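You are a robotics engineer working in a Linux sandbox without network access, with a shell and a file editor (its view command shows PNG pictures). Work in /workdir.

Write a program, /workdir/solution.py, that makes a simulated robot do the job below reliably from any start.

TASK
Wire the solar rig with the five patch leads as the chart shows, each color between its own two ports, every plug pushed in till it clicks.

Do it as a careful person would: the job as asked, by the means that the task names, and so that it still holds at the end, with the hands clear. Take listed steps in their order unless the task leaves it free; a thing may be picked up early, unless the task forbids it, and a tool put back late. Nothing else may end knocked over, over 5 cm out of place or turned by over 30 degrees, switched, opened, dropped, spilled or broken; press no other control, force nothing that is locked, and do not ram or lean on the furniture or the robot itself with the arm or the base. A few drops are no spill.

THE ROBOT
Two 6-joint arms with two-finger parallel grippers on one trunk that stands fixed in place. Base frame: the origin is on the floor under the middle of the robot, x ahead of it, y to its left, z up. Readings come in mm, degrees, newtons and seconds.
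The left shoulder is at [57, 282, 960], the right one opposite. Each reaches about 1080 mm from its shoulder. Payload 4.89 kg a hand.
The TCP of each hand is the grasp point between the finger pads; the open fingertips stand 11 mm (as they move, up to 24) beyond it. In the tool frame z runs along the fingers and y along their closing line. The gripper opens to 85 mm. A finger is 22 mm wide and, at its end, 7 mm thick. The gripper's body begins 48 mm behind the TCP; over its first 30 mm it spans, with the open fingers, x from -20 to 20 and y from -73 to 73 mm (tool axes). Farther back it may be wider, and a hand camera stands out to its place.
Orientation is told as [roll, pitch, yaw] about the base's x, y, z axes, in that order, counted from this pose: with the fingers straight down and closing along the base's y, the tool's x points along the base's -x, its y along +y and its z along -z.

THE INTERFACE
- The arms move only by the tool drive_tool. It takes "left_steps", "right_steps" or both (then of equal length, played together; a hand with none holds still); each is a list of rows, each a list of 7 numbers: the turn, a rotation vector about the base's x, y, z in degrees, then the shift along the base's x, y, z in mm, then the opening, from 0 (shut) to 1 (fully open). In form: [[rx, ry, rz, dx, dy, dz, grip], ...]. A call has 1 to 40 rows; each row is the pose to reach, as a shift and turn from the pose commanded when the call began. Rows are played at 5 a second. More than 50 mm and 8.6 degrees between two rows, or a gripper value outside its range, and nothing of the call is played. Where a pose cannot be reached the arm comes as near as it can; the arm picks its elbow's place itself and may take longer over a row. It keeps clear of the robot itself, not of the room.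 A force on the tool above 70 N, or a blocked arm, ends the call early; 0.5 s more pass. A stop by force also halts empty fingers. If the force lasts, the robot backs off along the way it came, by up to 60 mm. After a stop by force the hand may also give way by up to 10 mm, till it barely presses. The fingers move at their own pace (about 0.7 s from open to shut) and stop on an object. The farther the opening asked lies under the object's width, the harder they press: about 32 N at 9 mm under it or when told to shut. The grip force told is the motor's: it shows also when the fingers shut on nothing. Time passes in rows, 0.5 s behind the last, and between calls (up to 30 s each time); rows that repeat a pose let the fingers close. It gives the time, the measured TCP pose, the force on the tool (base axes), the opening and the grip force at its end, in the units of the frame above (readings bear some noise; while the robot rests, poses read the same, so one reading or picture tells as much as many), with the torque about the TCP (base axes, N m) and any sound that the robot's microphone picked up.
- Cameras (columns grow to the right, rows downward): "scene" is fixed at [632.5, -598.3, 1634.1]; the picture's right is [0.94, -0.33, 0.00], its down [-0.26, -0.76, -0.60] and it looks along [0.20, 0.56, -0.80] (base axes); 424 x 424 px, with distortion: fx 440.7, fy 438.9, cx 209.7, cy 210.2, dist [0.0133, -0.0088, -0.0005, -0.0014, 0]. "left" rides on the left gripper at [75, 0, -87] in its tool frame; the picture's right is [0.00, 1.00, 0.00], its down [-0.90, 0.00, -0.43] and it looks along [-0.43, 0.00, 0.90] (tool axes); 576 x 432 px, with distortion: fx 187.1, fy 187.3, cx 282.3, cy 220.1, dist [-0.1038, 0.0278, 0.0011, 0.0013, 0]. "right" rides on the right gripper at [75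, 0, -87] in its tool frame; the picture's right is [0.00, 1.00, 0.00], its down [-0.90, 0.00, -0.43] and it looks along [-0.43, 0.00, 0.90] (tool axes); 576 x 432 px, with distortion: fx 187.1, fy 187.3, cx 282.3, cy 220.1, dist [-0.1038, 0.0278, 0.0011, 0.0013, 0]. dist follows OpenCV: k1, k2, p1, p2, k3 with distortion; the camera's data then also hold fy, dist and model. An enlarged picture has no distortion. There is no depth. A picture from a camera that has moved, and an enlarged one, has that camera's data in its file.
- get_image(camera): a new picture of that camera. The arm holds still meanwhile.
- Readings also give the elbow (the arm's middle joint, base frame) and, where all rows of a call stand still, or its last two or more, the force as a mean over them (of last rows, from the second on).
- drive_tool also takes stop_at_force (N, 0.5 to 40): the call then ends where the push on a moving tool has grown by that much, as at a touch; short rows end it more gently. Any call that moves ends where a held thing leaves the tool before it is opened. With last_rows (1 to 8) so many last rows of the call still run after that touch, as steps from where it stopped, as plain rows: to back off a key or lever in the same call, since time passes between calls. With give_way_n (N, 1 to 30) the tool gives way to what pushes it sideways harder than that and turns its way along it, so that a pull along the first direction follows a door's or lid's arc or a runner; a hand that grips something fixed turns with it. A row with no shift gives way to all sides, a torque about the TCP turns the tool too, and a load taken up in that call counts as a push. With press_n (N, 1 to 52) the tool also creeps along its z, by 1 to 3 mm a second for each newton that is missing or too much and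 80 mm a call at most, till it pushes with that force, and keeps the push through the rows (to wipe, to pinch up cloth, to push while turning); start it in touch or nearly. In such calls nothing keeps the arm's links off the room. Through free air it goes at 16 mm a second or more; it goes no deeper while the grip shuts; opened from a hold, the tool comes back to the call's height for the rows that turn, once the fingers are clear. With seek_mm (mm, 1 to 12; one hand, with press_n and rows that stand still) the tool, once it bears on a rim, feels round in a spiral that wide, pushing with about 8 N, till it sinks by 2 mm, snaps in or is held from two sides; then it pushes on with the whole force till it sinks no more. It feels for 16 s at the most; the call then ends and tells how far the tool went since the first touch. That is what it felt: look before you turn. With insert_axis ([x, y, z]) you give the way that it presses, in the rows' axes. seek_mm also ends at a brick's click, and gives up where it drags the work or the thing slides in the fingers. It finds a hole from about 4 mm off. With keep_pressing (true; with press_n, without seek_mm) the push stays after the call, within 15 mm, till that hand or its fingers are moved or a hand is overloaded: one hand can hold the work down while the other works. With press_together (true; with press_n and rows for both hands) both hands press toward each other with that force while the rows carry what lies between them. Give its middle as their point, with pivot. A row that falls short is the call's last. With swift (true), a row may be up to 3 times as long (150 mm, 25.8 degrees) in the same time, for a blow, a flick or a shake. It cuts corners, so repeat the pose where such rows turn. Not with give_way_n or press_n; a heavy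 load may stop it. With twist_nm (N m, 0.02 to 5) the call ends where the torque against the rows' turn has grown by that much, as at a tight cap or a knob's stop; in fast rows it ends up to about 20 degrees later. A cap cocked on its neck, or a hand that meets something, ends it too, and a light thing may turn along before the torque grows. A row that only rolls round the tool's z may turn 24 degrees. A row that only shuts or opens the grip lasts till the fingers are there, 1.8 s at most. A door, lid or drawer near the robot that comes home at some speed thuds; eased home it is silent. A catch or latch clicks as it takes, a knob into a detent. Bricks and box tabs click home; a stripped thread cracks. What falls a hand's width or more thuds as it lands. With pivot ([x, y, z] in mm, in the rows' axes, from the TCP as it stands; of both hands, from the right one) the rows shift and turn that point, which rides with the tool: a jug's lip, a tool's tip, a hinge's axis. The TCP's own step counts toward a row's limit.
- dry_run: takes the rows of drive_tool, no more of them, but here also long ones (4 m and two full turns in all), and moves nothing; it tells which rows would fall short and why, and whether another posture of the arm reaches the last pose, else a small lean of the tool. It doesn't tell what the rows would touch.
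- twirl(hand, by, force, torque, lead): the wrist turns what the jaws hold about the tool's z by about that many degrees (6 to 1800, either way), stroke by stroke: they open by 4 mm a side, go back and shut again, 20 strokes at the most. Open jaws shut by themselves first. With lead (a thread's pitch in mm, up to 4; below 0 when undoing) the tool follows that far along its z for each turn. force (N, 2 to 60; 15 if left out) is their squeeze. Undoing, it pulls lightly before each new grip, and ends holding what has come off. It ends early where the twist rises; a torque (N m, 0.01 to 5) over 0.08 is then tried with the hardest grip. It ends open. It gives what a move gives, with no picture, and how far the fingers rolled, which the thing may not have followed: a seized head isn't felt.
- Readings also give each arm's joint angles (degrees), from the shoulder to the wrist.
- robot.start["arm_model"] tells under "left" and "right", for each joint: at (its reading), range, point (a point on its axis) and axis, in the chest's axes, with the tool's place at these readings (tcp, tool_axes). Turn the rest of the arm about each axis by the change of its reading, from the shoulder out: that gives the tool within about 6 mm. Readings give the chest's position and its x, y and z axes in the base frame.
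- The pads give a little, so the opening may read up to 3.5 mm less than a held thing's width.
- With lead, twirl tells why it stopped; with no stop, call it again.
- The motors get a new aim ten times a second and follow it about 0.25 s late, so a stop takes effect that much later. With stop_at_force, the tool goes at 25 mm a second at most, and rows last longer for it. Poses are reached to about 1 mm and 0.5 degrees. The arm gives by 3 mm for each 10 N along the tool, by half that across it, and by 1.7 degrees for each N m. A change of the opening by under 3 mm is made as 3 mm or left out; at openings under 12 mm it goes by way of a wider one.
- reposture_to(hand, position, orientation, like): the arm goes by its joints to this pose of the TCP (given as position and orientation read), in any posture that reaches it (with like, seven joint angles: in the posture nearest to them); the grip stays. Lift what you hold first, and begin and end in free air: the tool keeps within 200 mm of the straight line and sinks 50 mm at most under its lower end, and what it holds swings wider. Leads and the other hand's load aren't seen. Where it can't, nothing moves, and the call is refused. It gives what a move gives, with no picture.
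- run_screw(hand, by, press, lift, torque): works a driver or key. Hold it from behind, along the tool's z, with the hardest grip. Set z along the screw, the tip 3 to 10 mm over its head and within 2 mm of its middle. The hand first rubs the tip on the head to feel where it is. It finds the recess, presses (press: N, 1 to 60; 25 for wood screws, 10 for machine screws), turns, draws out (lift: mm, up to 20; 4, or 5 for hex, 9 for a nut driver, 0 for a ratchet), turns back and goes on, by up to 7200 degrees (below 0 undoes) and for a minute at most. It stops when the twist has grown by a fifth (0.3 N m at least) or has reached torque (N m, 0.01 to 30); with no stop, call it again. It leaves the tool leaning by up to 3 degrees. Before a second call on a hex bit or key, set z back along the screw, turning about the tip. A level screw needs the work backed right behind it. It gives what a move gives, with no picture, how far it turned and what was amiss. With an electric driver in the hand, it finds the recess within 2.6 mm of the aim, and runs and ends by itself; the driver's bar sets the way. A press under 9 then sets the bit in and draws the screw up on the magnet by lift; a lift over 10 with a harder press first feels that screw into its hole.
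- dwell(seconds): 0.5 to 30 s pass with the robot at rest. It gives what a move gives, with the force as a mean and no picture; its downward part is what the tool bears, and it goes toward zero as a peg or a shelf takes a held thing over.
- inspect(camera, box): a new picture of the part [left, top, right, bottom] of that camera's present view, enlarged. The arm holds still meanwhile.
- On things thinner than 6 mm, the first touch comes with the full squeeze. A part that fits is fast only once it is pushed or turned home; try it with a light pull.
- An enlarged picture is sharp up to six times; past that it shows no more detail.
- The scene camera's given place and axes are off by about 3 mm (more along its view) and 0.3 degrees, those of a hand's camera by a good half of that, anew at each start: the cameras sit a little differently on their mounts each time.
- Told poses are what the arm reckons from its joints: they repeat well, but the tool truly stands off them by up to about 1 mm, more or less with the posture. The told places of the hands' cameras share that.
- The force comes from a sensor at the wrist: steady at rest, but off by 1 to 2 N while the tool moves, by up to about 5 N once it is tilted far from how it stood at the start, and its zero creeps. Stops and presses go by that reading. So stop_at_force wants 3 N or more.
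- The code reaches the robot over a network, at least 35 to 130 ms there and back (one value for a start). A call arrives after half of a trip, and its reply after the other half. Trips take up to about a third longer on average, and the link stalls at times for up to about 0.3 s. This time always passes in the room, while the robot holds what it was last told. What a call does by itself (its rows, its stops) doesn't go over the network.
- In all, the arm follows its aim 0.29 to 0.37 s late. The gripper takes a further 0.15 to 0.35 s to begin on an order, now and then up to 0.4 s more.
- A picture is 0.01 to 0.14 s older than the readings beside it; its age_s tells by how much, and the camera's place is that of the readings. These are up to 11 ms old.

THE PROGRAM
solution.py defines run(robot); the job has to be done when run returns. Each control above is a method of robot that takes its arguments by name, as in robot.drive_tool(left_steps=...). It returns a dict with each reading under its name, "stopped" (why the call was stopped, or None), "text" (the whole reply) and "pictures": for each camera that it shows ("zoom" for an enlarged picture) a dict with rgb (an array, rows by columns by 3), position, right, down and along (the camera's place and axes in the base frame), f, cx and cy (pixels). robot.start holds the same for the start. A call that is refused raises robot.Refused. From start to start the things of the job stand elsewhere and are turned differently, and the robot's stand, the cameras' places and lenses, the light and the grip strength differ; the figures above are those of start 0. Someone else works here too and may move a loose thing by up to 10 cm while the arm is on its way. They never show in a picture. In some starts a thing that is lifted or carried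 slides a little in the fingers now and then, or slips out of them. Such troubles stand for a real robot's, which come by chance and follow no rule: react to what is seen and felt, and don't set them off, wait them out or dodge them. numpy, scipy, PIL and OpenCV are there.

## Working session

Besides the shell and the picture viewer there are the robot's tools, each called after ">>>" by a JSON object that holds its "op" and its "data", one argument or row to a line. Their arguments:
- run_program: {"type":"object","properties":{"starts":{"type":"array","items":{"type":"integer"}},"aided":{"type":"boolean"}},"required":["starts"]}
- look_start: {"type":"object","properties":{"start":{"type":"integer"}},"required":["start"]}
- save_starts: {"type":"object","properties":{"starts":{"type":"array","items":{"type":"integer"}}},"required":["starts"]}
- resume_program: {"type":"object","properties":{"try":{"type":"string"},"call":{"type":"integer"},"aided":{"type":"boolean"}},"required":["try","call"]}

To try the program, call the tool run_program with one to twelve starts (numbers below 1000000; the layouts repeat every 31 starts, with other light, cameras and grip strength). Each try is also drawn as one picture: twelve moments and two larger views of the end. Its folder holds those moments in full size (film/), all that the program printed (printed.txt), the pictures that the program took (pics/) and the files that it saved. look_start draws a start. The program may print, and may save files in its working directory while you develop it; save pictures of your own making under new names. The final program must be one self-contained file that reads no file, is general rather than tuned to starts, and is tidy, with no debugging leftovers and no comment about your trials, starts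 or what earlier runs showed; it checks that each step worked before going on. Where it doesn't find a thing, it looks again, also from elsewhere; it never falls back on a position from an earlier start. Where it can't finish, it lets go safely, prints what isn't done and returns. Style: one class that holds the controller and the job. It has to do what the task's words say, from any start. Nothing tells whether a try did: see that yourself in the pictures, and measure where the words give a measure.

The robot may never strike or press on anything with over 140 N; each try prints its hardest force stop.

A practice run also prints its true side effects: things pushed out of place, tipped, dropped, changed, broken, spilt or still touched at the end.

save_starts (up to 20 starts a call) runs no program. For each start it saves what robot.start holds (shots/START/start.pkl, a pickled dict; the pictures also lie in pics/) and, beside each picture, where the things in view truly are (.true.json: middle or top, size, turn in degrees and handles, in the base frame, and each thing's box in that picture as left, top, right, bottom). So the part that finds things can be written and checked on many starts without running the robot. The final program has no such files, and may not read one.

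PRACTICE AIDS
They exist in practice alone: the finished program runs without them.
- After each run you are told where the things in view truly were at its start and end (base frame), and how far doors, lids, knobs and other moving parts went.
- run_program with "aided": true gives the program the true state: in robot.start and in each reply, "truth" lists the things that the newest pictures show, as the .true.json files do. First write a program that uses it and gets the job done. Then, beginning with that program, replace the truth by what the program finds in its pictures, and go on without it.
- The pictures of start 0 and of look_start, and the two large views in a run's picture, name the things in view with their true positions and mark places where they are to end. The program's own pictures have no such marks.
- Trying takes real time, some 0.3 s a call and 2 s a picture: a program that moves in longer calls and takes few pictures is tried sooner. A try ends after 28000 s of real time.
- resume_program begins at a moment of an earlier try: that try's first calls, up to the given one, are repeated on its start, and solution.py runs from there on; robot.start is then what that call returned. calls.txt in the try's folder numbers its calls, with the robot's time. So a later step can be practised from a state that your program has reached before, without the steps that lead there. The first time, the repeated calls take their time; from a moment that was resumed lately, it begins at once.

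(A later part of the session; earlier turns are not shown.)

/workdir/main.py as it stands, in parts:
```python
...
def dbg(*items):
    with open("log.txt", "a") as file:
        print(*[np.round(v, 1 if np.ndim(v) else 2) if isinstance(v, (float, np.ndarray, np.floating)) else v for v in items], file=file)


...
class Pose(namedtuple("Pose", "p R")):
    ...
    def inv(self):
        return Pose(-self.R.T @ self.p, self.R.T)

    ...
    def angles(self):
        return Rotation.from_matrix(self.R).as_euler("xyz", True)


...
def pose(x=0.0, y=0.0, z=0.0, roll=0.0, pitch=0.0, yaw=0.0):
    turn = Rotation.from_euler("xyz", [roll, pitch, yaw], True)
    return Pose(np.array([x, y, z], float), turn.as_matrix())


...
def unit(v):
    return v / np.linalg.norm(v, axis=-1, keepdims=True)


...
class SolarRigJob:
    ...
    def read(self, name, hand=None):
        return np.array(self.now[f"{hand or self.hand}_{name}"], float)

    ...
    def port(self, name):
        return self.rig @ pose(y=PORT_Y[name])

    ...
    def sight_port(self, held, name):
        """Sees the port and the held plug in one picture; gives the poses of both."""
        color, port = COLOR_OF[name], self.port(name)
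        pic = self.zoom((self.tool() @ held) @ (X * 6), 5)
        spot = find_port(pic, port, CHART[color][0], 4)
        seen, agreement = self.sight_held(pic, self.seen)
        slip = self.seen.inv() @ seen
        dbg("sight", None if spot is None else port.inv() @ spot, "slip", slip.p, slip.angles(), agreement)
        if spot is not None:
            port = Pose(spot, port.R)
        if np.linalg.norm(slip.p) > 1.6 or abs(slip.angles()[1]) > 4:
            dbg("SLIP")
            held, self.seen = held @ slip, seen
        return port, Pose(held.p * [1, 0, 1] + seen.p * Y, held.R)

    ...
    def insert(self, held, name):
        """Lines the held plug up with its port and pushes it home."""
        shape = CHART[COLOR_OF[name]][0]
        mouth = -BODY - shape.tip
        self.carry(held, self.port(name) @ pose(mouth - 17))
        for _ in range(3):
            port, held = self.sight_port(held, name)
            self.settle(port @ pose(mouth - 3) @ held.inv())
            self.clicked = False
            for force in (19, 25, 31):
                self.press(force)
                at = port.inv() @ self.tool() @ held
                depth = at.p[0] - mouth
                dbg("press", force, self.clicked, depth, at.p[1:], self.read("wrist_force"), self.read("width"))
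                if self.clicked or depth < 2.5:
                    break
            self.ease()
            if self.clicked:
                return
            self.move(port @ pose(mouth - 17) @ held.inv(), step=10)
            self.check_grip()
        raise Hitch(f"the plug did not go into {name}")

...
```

>>> {"op": "run_program", "data": {
  "starts": [2,3,4,5,6,7]
}}

```text
start 2: the program ran to its end; ended at 390 s after 304 calls; force stops 0; side effects: none; picture: runs/010_start2/film.png
truly, at the start (base frame, mm): yellow patch lead middle [576.0, 317.0, 743.0]; yellow patch plug middle [689.0, 366.0, 746.0], turned -95.0 degrees; yellow patch plug middle [679.0, 252.0, 746.0], turned -95.0 degrees; red patch lead middle [615.0, 236.0, 744.0]; red patch plug middle [710.0, 314.0, 746.0], turned -78.0 degrees; red patch plug middle [733.0, 202.0, 746.0], turned -78.0 degrees; purple patch lead middle [609.0, 68.0, 743.0]; purple patch plug middle [704.0, 145.0, 746.0], turned -79.0 degrees; purple patch plug middle [726.0, 33.0, 746.0], turned -79.0 degrees; blue patch lead middle [611.0, -129.0, 743.0]; blue patch plug middle [679.0, -25.0, 746.0], turned -61.0 degrees; blue patch plug middle [735.0, -125.0, 746.0], turned -61.0 degrees; green patch lead middle [702.0, -267.0, 743.0]; green patch plug middle [801.0, -195.0, 745.0], turned -82.0 degrees; green patch plug middle [817.0, -308.0, 745.0], turned -82.0 degrees; brass panel nut middle [499.0, 590.0, 765.0], turned -78.0 degrees
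truly, at the end (base frame, mm): yellow patch lead middle [653.0, 336.0, 758.0]; yellow patch plug middle [730.0, 454.0, 776.0], turned -78.0 degrees; yellow patch plug middle [769.0, 258.0, 776.0], turned -78.0 degrees; red patch lead middle [663.0, 260.0, 757.0]; red patch plug middle [751.0, 351.0, 776.0], turned -78.0 degrees; red patch plug middle [780.0, 209.0, 776.0], turned -78.0 degrees; purple patch lead middle [696.0, 90.0, 759.0]; purple patch plug middle [790.0, 160.0, 777.0], turned -78.0 degrees; purple patch plug middle [810.0, 62.0, 776.0], turned -78.0 degrees; blue patch lead middle [732.0, -78.0, 758.0]; blue patch plug middle [822.0, 13.0, 776.0], turned -79.0 degrees; blue patch plug middle [851.0, -129.0, 776.0], turned -79.0 degrees; green patch lead middle [753.0, -153.0, 760.0]; green patch plug middle [830.0, -36.0, 776.0], turned -78.0 degrees; green patch plug middle [870.0, -232.0, 776.0], turned -78.0 degrees; brass panel nut middle [499.0, 590.0, 765.0], turned -78.0 degrees
missing set()

start 3: the program ran to its end; ended at 416 s after 308 calls; force stops 0; side effects: none; picture: runs/010_start3/film.png
truly, at the start (base frame, mm): yellow patch lead middle [628.0, 319.0, 743.0]; yellow patch plug middle [724.0, 395.0, 746.0], turned -79.0 degrees; yellow patch plug middle [745.0, 282.0, 746.0], turned -79.0 degrees; red patch lead middle [686.0, 166.0, 744.0]; red patch plug middle [780.0, 243.0, 746.0], turned -78.0 degrees; red patch plug middle [803.0, 132.0, 746.0], turned -78.0 degrees; purple patch lead middle [639.0, 103.0, 743.0]; purple patch plug middle [748.0, 160.0, 746.0], turned -90.0 degrees; purple patch plug middle [747.0, 46.0, 746.0], turned -90.0 degrees; blue patch lead middle [687.0,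 -59.0, 743.0]; blue patch plug middle [792.0, 7.0, 746.0], turned -85.0 degrees; blue patch plug middle [801.0, -107.0, 746.0], turned -85.0 degrees; green patch lead middle [785.0, -380.0, 743.0]; green patch plug middle [835.0, -268.0, 745.0], turned -52.0 degrees; green patch plug middle [906.0, -358.0, 745.0], turned -52.0 degrees; brass panel nut middle [570.0, 520.0, 765.0], turned -78.0 degrees
truly, at the end (base frame, mm): yellow patch lead middle [724.0, 266.0, 759.0]; yellow patch plug middle [801.0, 383.0, 776.0], turned -78.0 degrees; yellow patch plug middle [841.0, 187.0, 776.0], turned -79.0 degrees; red patch lead middle [744.0, 165.0, 760.0]; red patch plug middle [822.0, 280.0, 777.0], turned -78.0 degrees; red patch plug middle [851.0, 138.0, 776.0], turned -78.0 degrees; purple patch lead middle [766.0, 35.0, 759.0]; purple patch plug middle [861.0, 89.0, 776.0], turned -79.0 degrees; purple patch plug middle [881.0, -9.0, 776.0], turned -79.0 degrees; blue patch lead middle [803.0, -150.0, 758.0]; blue patch plug middle [893.0, -57.0, 776.0], turned -78.0 degrees; blue patch plug middle [922.0, -199.0, 776.0], turned -79.0 degrees; green patch lead middle [823.0, -223.0, 760.0]; green patch plug middle [901.0, -106.0, 776.0], turned -78.0 degrees; green patch plug middle [941.0, -303.0, 776.0], turned -79.0 degrees; brass panel nut middle [558.0, 578.0, 765.0], turned -78.0 degrees
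missing set()

start 4: the program ran to its end; ended at 386 s after 309 calls; force stops 0; side effects: none; picture: runs/010_start4/film.png
truly, at the start (base frame, mm): yellow patch lead middle [607.0, 286.0, 743.0]; yellow patch plug middle [688.0, 378.0, 746.0], turned -69.0 degrees; yellow patch plug middle [729.0, 272.0, 746.0], turned -69.0 degrees; red patch lead middle [637.0, 158.0, 743.0]; red patch plug middle [750.0, 206.0, 746.0], turned -95.0 degrees; red patch plug middle [741.0, 92.0, 746.0], turned -95.0 degrees; purple patch lead middle [683.0, -26.0, 743.0]; purple patch plug middle [777.0, 51.0, 746.0], turned -78.0 degrees; purple patch plug middle [800.0, -60.0, 746.0], turned -78.0 degrees; blue patch lead middle [715.0, -183.0, 743.0]; blue patch plug middle [811.0, -105.0, 746.0], turned -78.0 degrees; blue patch plug middle [834.0, -217.0, 746.0], turned -78.0 degrees; green patch lead middle [713.0, -289.0, 744.0]; green patch plug middle [791.0, -194.0, 745.0], turned -67.0 degrees; green patch plug middle [835.0, -299.0, 745.0], turned -67.0 degrees; black jack insert middle [652.0, 480.0, 758.0], turned -78.0 degrees
truly, at the end (base frame, mm): yellow patch lead middle [688.0, 230.0, 761.0]; yellow patch plug middle [764.0, 348.0, 777.0], turned -78.0 degrees; yellow patch plug middle [805.0, 152.0, 776.0], turned -78.0 degrees; red patch lead middle [699.0, 151.0, 757.0]; red patch plug middle [786.0, 245.0, 776.0], turned -78.0 degrees; red patch plug middle [815.0, 103.0, 776.0], turned -79.0 degrees; purple patch lead middle [731.0, -16.0, 760.0]; purple patch plug middle [825.0, 54.0, 776.0], turned -78.0 degrees; purple patch plug middle [845.0, -44.0, 777.0], turned -78.0 degrees; blue patch lead middle [767.0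, -184.0, 758.0]; blue patch plug middle [857.0, -93.0, 776.0], turned -78.0 degrees; blue patch plug middle [886.0, -235.0, 776.0], turned -78.0 degrees; green patch lead middle [788.0, -259.0, 760.0]; green patch plug middle [865.0, -142.0, 776.0], turned -78.0 degrees; green patch plug middle [906.0, -338.0, 776.0], turned -78.0 degrees; brass panel nut middle [522.0, 543.0, 765.0], turned -78.0 degrees
missing set()

start 5: the program ran to its end; ended at 385 s after 300 calls; force stops 0; side effects: none; picture: runs/010_start5/film.png
truly, at the start (base frame, mm): yellow patch lead middle [647.0, 255.0, 744.0]; yellow patch plug middle [713.0, 351.0, 746.0], turned -58.0 degrees; yellow patch plug middle [774.0, 255.0, 746.0], turned -58.0 degrees; red patch lead middle [633.0, 204.0, 743.0]; red patch plug middle [726.0, 287.0, 746.0], turned -95.0 degrees; red patch plug middle [715.0, 174.0, 746.0], turned -95.0 degrees; purple patch lead middle [596.0, 76.0, 743.0]; purple patch plug middle [648.0, 187.0, 747.0], turned -53.0 degrees; purple patch plug middle [716.0, 95.0, 746.0], turned -53.0 degrees; blue patch lead middle [714.0, -131.0, 743.0]; blue patch plug middle [812.0, -53.0, 746.0], turned -77.0 degrees; blue patch plug middle [833.0, -165.0, 746.0], turned -80.0 degrees; green patch lead middle [653.0, -166.0, 743.0]; green patch plug middle [760.0, -107.0, 746.0], turned -88.0 degrees; green patch plug middle [761.0, -221.0, 745.0], turned -90.0 degrees; brass panel nut middle [534.0, 555.0, 765.0], turned -78.0 degrees
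truly, at the end (base frame, mm): yellow patch lead middle [688.0, 307.0, 758.0]; yellow patch plug middle [765.0, 418.0, 776.0], turned -78.0 degrees; yellow patch plug middle [805.0, 223.0, 776.0], turned -78.0 degrees; red patch lead middle [727.0, 196.0, 756.0]; red patch plug middle [786.0, 316.0, 776.0], turned -79.0 degrees; red patch plug middle [815.0, 174.0, 776.0], turned -78.0 degrees; purple patch lead middle [731.0, 53.0, 758.0]; purple patch plug middle [826.0, 125.0, 776.0], turned -78.0 degrees; purple patch plug middle [846.0, 27.0, 776.0], turned -78.0 degrees; blue patch lead middle [767.0, -112.0, 758.0]; blue patch plug middle [857.0, -22.0, 776.0], turned -78.0 degrees; blue patch plug middle [886.0, -164.0, 776.0], turned -79.0 degrees; green patch lead middle [788.0, -189.0, 760.0]; green patch plug middle [865.0, -71.0, 776.0], turned -78.0 degrees; green patch plug middle [906.0, -267.0, 776.0], turned -78.0 degrees; brass panel nut middle [534.0, 555.0, 765.0], turned -78.0 degrees
missing set()

start 6: the program ran to its end; ended at 370 s after 306 calls; force stops 0; side effects: none; picture: runs/010_start6/film.png
truly, at the start (base frame, mm): yellow patch lead middle [591.0, 283.0, 744.0]; yellow patch plug middle [694.0, 365.0, 746.0], turned -81.0 degrees; yellow patch plug middle [697.0, 244.0, 747.0], turned -71.0 degrees; red patch lead middle [627.0, 165.0, 744.0]; red patch plug middle [750.0, 190.0, 746.0], turned -101.0 degrees; red patch plug middle [714.0, 84.0, 746.0], turned -108.0 degrees; purple patch lead middle [683.0, -26.0, 743.0]; purple patch plug middle [777.0, 51.0, 746.0], turned -78.0 degrees; purple patch plug middle [800.0, -60.0, 746.0], turned -78.0 degrees; blue patch lead middle [679.0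, -184.0, 743.0]; blue patch plug middle [782.0, -115.0, 746.0], turned -84.0 degrees; blue patch plug middle [795.0, -228.0, 746.0], turned -84.0 degrees; green patch lead middle [706.0, -394.0, 743.0]; green patch plug middle [755.0, -282.0, 745.0], turned -52.0 degrees; green patch plug middle [826.0, -371.0, 745.0], turned -52.0 degrees; black jack insert middle [652.0, 480.0, 758.0], turned -78.0 degrees
truly, at the end (base frame, mm): yellow patch lead middle [689.0, 230.0, 758.0]; yellow patch plug middle [765.0, 348.0, 776.0], turned -79.0 degrees; yellow patch plug middle [805.0, 152.0, 776.0], turned -79.0 degrees; red patch lead middle [698.0, 153.0, 758.0]; red patch plug middle [786.0, 245.0, 777.0], turned -79.0 degrees; red patch plug middle [815.0, 103.0, 776.0], turned -79.0 degrees; purple patch lead middle [730.0, -15.0, 760.0]; purple patch plug middle [825.0, 54.0, 776.0], turned -79.0 degrees; purple patch plug middle [844.0, -44.0, 777.0], turned -79.0 degrees; blue patch lead middle [767.0, -184.0, 758.0]; blue patch plug middle [857.0, -93.0, 776.0], turned -78.0 degrees; blue patch plug middle [886.0, -234.0, 776.0], turned -78.0 degrees; green patch lead middle [788.0, -259.0, 759.0]; green patch plug middle [865.0, -142.0, 776.0], turned -78.0 degrees; green patch plug middle [906.0, -338.0, 775.0], turned -78.0 degrees; brass panel nut middle [522.0, 543.0, 765.0], turned -78.0 degrees
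missing set()

start 7: the program ran to its end; ended at 397 s after 312 calls; force stops 0; side effects: none; picture: runs/010_start7/film.png
truly, at the start (base frame, mm): yellow patch lead middle [609.0, 327.0, 743.0]; yellow patch plug middle [720.0, 379.0, 746.0], turned -93.0 degrees; yellow patch plug middle [714.0, 265.0, 746.0], turned -93.0 degrees; red patch lead middle [650.0, 130.0, 743.0]; red patch plug middle [745.0, 208.0, 746.0], turned -78.0 degrees; red patch plug middle [768.0, 96.0, 746.0], turned -78.0 degrees; purple patch lead middle [658.0, 28.0, 744.0]; purple patch plug middle [716.0, 137.0, 746.0], turned -55.0 degrees; purple patch plug middle [779.0, 42.0, 746.0], turned -55.0 degrees; blue patch lead middle [709.0, -157.0, 743.0]; blue patch plug middle [822.0, -106.0, 746.0], turned -93.0 degrees; blue patch plug middle [816.0, -219.0, 746.0], turned -93.0 degrees; green patch lead middle [689.0, -398.0, 743.0]; green patch plug middle [749.0, -291.0, 745.0], turned -57.0 degrees; green patch plug middle [811.0, -387.0, 745.0], turned -57.0 degrees; brass panel nut middle [534.0, 484.0, 765.0], turned -78.0 degrees
truly, at the end (base frame, mm): yellow patch lead middle [688.0, 231.0, 760.0]; yellow patch plug middle [765.0, 348.0, 776.0], turned -78.0 degrees; yellow patch plug middle [805.0, 152.0, 776.0], turned -79.0 degrees; red patch lead middle [699.0, 151.0, 759.0]; red patch plug middle [786.0, 245.0, 777.0], turned -78.0 degrees; red patch plug middle [815.0, 103.0, 777.0], turned -78.0 degrees; purple patch lead middle [731.0, -18.0, 758.0]; purple patch plug middle [826.0, 54.0, 776.0], turned -78.0 degrees; purple patch plug middle [845.0, -44.0, 775.0], turned -78.0 degrees; blue patch lead middle [767.0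, -184.0, 758.0]; blue patch plug middle [857.0, -93.0, 776.0], turned -78.0 degrees; blue patch plug middle [886.0, -234.0, 776.0], turned -79.0 degrees; green patch lead middle [788.0, -259.0, 759.0]; green patch plug middle [865.0, -142.0, 776.0], turned -78.0 degrees; green patch plug middle [906.0, -338.0, 775.0], turned -78.0 degrees; brass panel nut middle [522.0, 543.0, 765.0], turned -78.0 degrees
missing set()
```

```bash
cd /workdir; cat > stats.py <<'EOF'
import sys,glob,re,numpy as np
def nums(s): return [float(x) for x in re.findall(r'-?\d+\.?\d*(?:e-?\d+)?', s)]
S=[];F=[]
for d in sorted(glob.glob(sys.argv[1])):
    L=open(d+'/log.txt').read().splitlines()
    cur=None; forces=[]
    print(d, 'grip', [nums(l)[1] for l in L if l.startswith('width')][:1])
    for l in L:
        if l.startswith('=='): cur=l
        if l.startswith('sight'):
            n=nums(l.split('slip')[1]); S.append(n)
        if l.startswith('press') and 'True' in l:
            n=nums(l); forces.append((int(n[0]), n[1]))
        if l.startswith(('HITCH','SLIP')) or ('heard' in l and 'snap None' not in l): print('   ',cur,l)
    print('   ',forces)
S=np.array(S); print(len(S)); print(np.round(np.percentile(S,[0,5,50,95,100],axis=0),2))
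EOF
python3 stats.py 'runs/010_*'
```

```text
runs/010_start2 grip [51.6]
    [(25, 10.06), (25, 10.29), (19, 8.65), (19, 9.98), (19, 10.3), (25, 10.11), (19, 12.71), (25, 9.67), (19, 13.22), (31, 9.27)]
runs/010_start3 grip [40.3]
    == REGULATOR LOAD right 240.6 SLIP
    == BATTERY DC left 312.9 SLIP
    [(19, 10.88), (19, 10.45), (25, 13.54), (19, 13.28), (25, 10.3), (25, 10.44), (19, 10.33), (19, 11.42), (19, 9.14), (25, 10.78)]
runs/010_start4 grip [38.7]
    == LOGGER USB right 355.9 SLIP
    [(31, 9.67), (25, 10.62), (19, 10.33), (19, 10.26), (25, 9.65), (31, 10.05), (19, 13.14), (25, 9.25), (31, 13.76), (19, 9.02)]
runs/010_start5 grip [39.9]
    [(25, 10.44), (19, 10.58), (19, 9.85), (19, 9.75), (25, 10.24), (25, 10.1), (19, 13.95), (19, 9.08), (19, 8.86), (19, 13.21)]
runs/010_start6 grip [48.8]
    [(25, 10.63), (19, 9.78), (19, 10.12), (19, 9.9), (19, 10.98), (25, 9.89), (31, 13.25), (31, 9.87), (19, 13.11), (19, 8.13)]
runs/010_start7 grip [52.5]
    == REGULATOR LOAD left 198.8 SLIP
    == BATTERY DC left 260.9 SLIP
    [(19, 10.54), (19, 10.33), (19, 13.11), (25, 10.62), (19, 10.93), (25, 10.08), (25, 11.41), (25, 9.6), (19, 13.27), (31, 8.58)]
60
[[-0.5  -1.2  -2.4  -0.1  -2.8  -0.3   0.75]
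 [-0.4  -0.6  -1.    0.   -2.02 -0.1   0.79]
 [ 0.55 -0.1  -0.4   0.   -0.4  -0.    0.92]
 [ 1.2   0.3   0.2   0.    0.2   0.2   0.97]
 [ 1.5   0.5   1.1   0.1   0.9   0.3   0.98]]
```

```bash
cd /workdir && for s in 3 4 7; do echo start $s; grep -v "spot\|heard" runs/010_start$s/log.txt | grep -B7 -A4 SLIP; done; grep -h calib runs/010_*/log.txt
```

```text
start 3
== REGULATOR LOAD right 240.6
close 0 [751.8 158.3 745.5] [-0.6 -0.8 44.7] 1.0
touch True [-0.3  0.4  0.2]
low [751.4 158.1 747.5] [ 0.7 -0.2 44.9] 0.97
width 12.8 40.0
ref [ 0.3  0.2 -0.1] [-0.   0.3  0. ] 0.77 held [-1.7  0.  20.2] [ 0.  12.5  0. ]
sight [ 0.   0.3 -0.5] slip [ 1.1 -0.8 -1. ] [-0.  -1.   0.2] 0.85
SLIP
press 19 False 8.48 [0.3 0.2] [-11.4  -4.3   4. ] 13.1
press 25 True 10.44 [-0.   0.1] [-24.2 -10.6   4. ] 13.1
== REGULATOR PANEL left 280.4
close 0 [746.2 281.9 745.6] [ 0.2 -0.3 10.6] 1.0
--
== BATTERY DC left 312.9
close 0 [783.7 241.3 745.2] [ 0.  -0.4 36.2] 1.0
touch True [0.5 0.5 0.8]
low [783.6 241.  746.5] [-0.  -0.5 35.9] 0.92
width 12.8 39.4
ref [-0.  -1.2  0.2] [-0.   0.5  0.2] 0.88 held [-1.2  0.  22.1] [ 0.  11.9  0. ]
sight [ 0.  -0.2  0.1] slip [ 1.5  0.3 -0.7] [ 0.  -1.1  0. ] 0.95
SLIP
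press 19 True 11.42 [ 0.1 -0.3] [-16.8  -2.8   0.9] 12.8
== ROUTER USB right 346.4
close 0 [ 834.9 -269.   746.7] [-0.9  0.1 37.9] 0.99
touch True [ 0.1  0.2 -2.5]
start 4
== LOGGER USB right 355.9
close 0 [ 836.6 -297.2  745.3] [0.  0.7 0.6] 0.98
touch True [ 0.1 -0.1 -1.5]
low [ 836.4 -297.2  746.1] [0.3 0.3 0.6] 0.97
width 16.8 39.3
ref [ 0.7 -0.7 -0.6] [ 0.1 -1.  -0. ] 0.96 held [-2.  -0.  21.1] [ 0.  11.5  0. ]
sight [ 0.   0.2 -0.2] slip [ 0.3  0.2 -2.4] [-0.1 -2.8  0.2] 0.97
SLIP
press 19 True 9.02 [0.  0.3] [-20.4  -3.1   4.4] 17.2
start 7
== REGULATOR LOAD left 198.8
close 0 [717.5 135.6 745.9] [-0.1  0.1 43.1] 1.0
touch True [-0.   0.6 -0.8]
low [717.1 135.3 748. ] [-0.4  2.7 43.1] 0.99
width 12.9 51.6
ref [ 0.3 -0.1 -0.3] [ 0.  -1.  -0.1] 0.82 held [-1.4  0.  19.3] [ 0.  14.5  0. ]
sight [ 0.  -0.1  0. ] slip [ 1.2 -0.  -1.2] [ 0.  -0.9  0.1] 0.83
SLIP
press 19 True 10.93 [ 0.2 -0.7] [-20.5   0.2   1.6] 12.9
== REGULATOR PANEL left 229.4
close 0 [714.7 263.9 746.2] [ 0.  -0.3  2.4] 1.0
touch True [-0.5 -0.  -0.5]
--
== BATTERY DC left 260.9
close 0 [746.  208.1 745.5] [-0.8 -1.2 11.5] 1.0
touch True [-0.4  0.   0.2]
low [745.7 208.  746.5] [-0.5 -1.7 11.4] 0.96
width 12.9 52.0
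ref [-0.5 -0.4  0.7] [-0.   1.1 -0. ] 0.87 held [-1.7 -0.  21.9] [ 0.  11.5  0. ]
sight [-0.   0.1  0.2] slip [ 1.4  0.4 -0.9] [-0.  -0.6 -0. ] 0.94
SLIP
press 19 False 7.9 [ 0.  -0.6] [-19.    0.1   1.2] 12.9
press 25 True 11.41 [ 0.  -0.8] [-24.4  -1.3   3.1] 12.9
== ROUTER USB right 297.8
close 0 [ 749.9 -291.5  745.9] [-0.8 -0.3 32.7] 0.99
calib left 20 [-3.4  0.8  0.3  0.6  1.5 -0.2  1.5  0.   0.1 -0.1] [813.5 114.1 776.3] 11.58 [0.2 0.5 1. ]
calib right 20 [-5.6 -0.   1.2  0.6  0.7  0.5 -2.5 -0.2  0.   0.1] [814.5 115.9 777.2] 11.57 [0.2 0.5 0.7]
calib left 20 [-6.3  1.6  0.5 -0.4  0.2 -0.4 -3.3  0.   0.  -0. ] [885.5  42.2 776.5] 11.61 [0.2 0.5 0.7]
calib right 20 [-5.   1.3  0.9 -0.   0.4 -0.8 -1.1  0.   0.1  0.2] [883.8  42.3 776.9] 11.49 [0.2 0.6 0.8]
calib left 20 [-3.2  2.5  0.5  0.5  0.8  1.   2.3 -0.1  0.1 -0.1] [849.4   7.8 776.5] 11.53 [0.2 0.5 0.7]
calib right 20 [-4.7 -0.6  0.4  0.1  0.1  1.1 -1.4 -0.1  0.   0. ] [848.5   7.5 776.4] 11.6 [0.3 0.9 1.2]
calib left 20 [-3.9 -0.   0.5  0.  -0.1  0.7  0.5 -0.1  0.   0.1] [849.2  77.2 776.5] 11.54 [0.1 0.2 0.8]
calib right 19 [-11.9  -1.9   2.2   0.6  -0.4  -2.   -0.3   0.1  -0.   -0. ] [850.7  79.9 778.2] 11.62 [0.2 0.6 1.1]
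calib left 20 [-5.9  0.4  1.2  0.2  0.1  0.1  0.6  0.   0.1  0.1] [850.1   8.3 777.2] 11.67 [0.4 0.9 1.6]
calib right 20 [-6.7  0.4  2.2  0.2  1.1 -0.6  2.4  0.   0.1 -0.1] [849.3   8.  778.2] 11.72 [0.3 0.7 1.2]
calib left 20 [-7.  -0.1  0.8  0.5  0.   0.7  1.  -0.  -0.  -0.1] [849.1   7.6 776.8] 11.53 [0.2 0.7 1.1]
calib right 20 [-3.6 -1.1  0.6  0.5  0.4  1.2  0.4 -0.1  0.1  0. ] [849.6   7.2 776.6] 11.53 [0.3 0.7 1. ]
```

```bash
cd /workdir && grep -h -B2 "press 31" runs/010_*/log.txt | grep press; grep -h "^low" runs/010_*/log.txt | awk '{print $NF}' | sort | head -12 | tr '\n' ' '; echo;  grep -h "^close" runs/010_*/log.txt | awk '{print $NF}' | sort | head -8 | tr '\n' ' '; echo; grep -h "^close" runs/010_*/log.txt | awk '{print $2}' | sort | uniq -c; grep -h "^touch" runs/010_*/log.txt | tr -d '[]' | awk '{print $2, $5}' | sort -k2 -n | tr '\n' ' '; grep -h "^ref" runs/010_start[34]/log.txt
```

```text
press 25 False 5.17 [-0.1 -0.5] [-24.1  -4.    3. ] 16.7
press 31 True 9.27 [-0.1 -0.4] [-30.   -6.3   5.2] 16.7
press 25 False 6.66 [-0.   0.7] [-27.3  -3.1   8.1] 12.8
press 31 True 9.67 [0.3 0.4] [-32.7  -2.5   6.9] 12.8
press 25 False 6.79 [-0.   1.1] [-25.5   1.3   5.2] 12.8
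press 31 True 10.05 [-0.2  1. ] [-31.7   1.3   6.1] 13.2
press 25 False 11.95 [0.1 0.5] [-24.5  -4.6   5.6] 14.8
press 31 True 13.76 [0.3 0.3] [-28.3  -6.7   6.5] 14.8
press 25 False 12.2 [0.  0.1] [-21.8  -6.1   1.3] 14.7
press 31 True 13.25 [-0.  0.] [-27.   -8.3   0.8] 14.7
press 25 False 5.91 [0.3 0.8] [-25.3  -6.2   5.5] 16.7
press 31 True 9.87 [0.3 0.4] [-27.9  -9.8   4.7] 16.7
press 25 False 4.86 [-0.3  0.4] [-22.1  -2.3   5.7] 16.8
press 31 True 8.58 [0.1 0.6] [-29.6  -4.2   6.9] 16.8
0.62 0.63 0.63 0.64 0.64 0.66 0.66 0.68 0.68 0.69 0.7 0.71 
0.88 0.97 0.97 0.98 0.98 0.98 0.99 0.99 
     60 0
True -3.3 True -3.2 True -3. True -2.8 True -2.6 True -2.6 True -2.5 True -2.3 True -2.2 True -1.9 True -1.5 True -1.5 True -1.5 True -1.4 True -1.4 True -1.4 True -1.3 True -1.3 True -1.2 True -1.2 True -1.1 True -1. True -1. True -0.9 True -0.9 True -0.9 True -0.9 True -0.8 True -0.8 True -0.8 True -0.8 True -0.7 True -0.7 True -0.6 True -0.5 True -0.5 True -0.3 True -0.2 True -0.1 True -0. True -0. True -0. True -0. True 0.1 True 0.1 True 0.2 True 0.2 True 0.2 True 0.3 True 0.3 True 0.3 True 0.3 True 0.4 True 0.5 True 0.5 True 0.7 True 0.8 True 1.3 True 2.1 True 3.1 ref [-0.8 -0.9  0.8] [-0.   1.3  0. ] 0.76 held [-1.1 -0.  21.5] [ 0.  11.3  0. ]
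ref [ 0.1 -0.8 -0.3] [ 0.  -0.2  0.2] 0.86 held [-2.  -0.  21.6] [ 0.  12.4  0. ]
ref [ 0.6 -0.6 -0.3] [-0.   0.8 -0.3] 0.91 held [-1.6 -0.  20.9] [ 0.  10.4  0. ]
ref [ 0.5  0.7 -0.4] [-0.  -0.6 -0. ] 0.87 held [-1.7  0.  20.8] [ 0.  12.1  0. ]
ref [ 0.5 -1.  -0.4] [ 0.  -0.7 -0.1] 0.84 held [-0.8 -0.  20.5] [ 0.  12.2  0. ]
ref [ 0.3  0.2 -0.1] [-0.   0.3  0. ] 0.77 held [-1.7  0.  20.2] [ 0.  12.5  0. ]
ref [-0.6 -1.1  0.4] [ 0.   0.9 -0.1] 0.91 held [-1.3 -0.  21.1] [ 0.  11.4  0. ]
ref [-0.  -1.2  0.2] [-0.   0.5  0.2] 0.88 held [-1.2  0.  22.1] [ 0.  11.9  0. ]
ref [ 0.6 -0.  -0.6] [-0.  -1.6 -0.1] 0.88 held [-0.9  0.  20.9] [ 0. 13.  0.]
ref [ 0.2 -1.3 -0.3] [ 0.  -0.7 -0.4] 0.94 held [-1.3 -0.  21.8] [ 0.  12.7  0. ]
ref [ 0.6  0.3 -0.3] [0.  3.5 0.2] 0.67 held [-2.7  0.  21.7] [0.  6.6 0. ]
ref [ 0.3  0.2 -0.6] [ 0.  -0.6 -0.1] 0.84 held [-2.6  0.  20.7] [ 0.  12.2  0. ]
ref [-0.1  0.5 -0.1] [ 0.  -0.3 -0. ] 0.93 held [-1.6 -0.  20.2] [ 0.  12.7  0. ]
ref [ 0.7  0.5 -0.4] [0.  0.6 0.2] 0.58 held [-2.3  0.  21.1] [ 0.  10.3  0. ]
ref [ 0.7  0.3 -0.3] [ 0.  -1.4 -0.1] 0.84 held [-1.6 -0.  20. ] [ 0.  12.9  0. ]
ref [0.  0.3 0.6] [0.  3.  0.2] 0.94 held [-1.7  0.  21.4] [0.  9.8 0. ]
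ref [ 0.4 -0.3 -0.8] [-0.  -0.8  0. ] 0.98 held [-1.8 -0.  21.1] [ 0.  12.5  0. ]
ref [ 0.6 -0.1 -0.4] [ 0.1 -0.9 -0.2] 0.94 held [-1.4  0.  21.5] [ 0.  11.1  0. ]
ref [ 0.5  0.  -0.1] [ 0.   1.5 -0.1] 0.98 held [-1.7 -0.  21.6] [ 0.  10.7  0. ]
ref [ 0.7 -0.7 -0.6] [ 0.1 -1.  -0. ] 0.96 held [-2.  -0.  21.1] [ 0.  11.5  0. ]
```

```bash
cd /workdir && python3 - <<'EOF'
s = open('main.py').read()
s = s.replace('''        dbg("sight", None if spot is None else port.inv() @ spot, "slip", slip.p, slip.angles(), agreement)
''', '''        ray = unit(seen.p - self.lenses[self.hand].pose.p)
        along, across = (seen.p - self.seen.p) @ ray, (seen.p - self.seen.p) @ np.cross(ray, Y)
        dbg("sight", None if spot is None else port.inv() @ spot, "slip", along, across, slip.p[1], slip.angles(), agreement)
''')
s = s.replace('''if np.linalg.norm(slip.p) > 1.6 or abs(slip.angles()[1]) > 4:''', '''if abs(along) > 2.4 or abs(across) > 0.7 or abs(slip.angles()[1]) > 4:''')
s = s.replace("for force in (19, 25, 31):", "for force in (19, 26, 33, 40):")
open('main.py','w').write(s)
EOF
cp main.py solution.py
```

```text
(no output)
```

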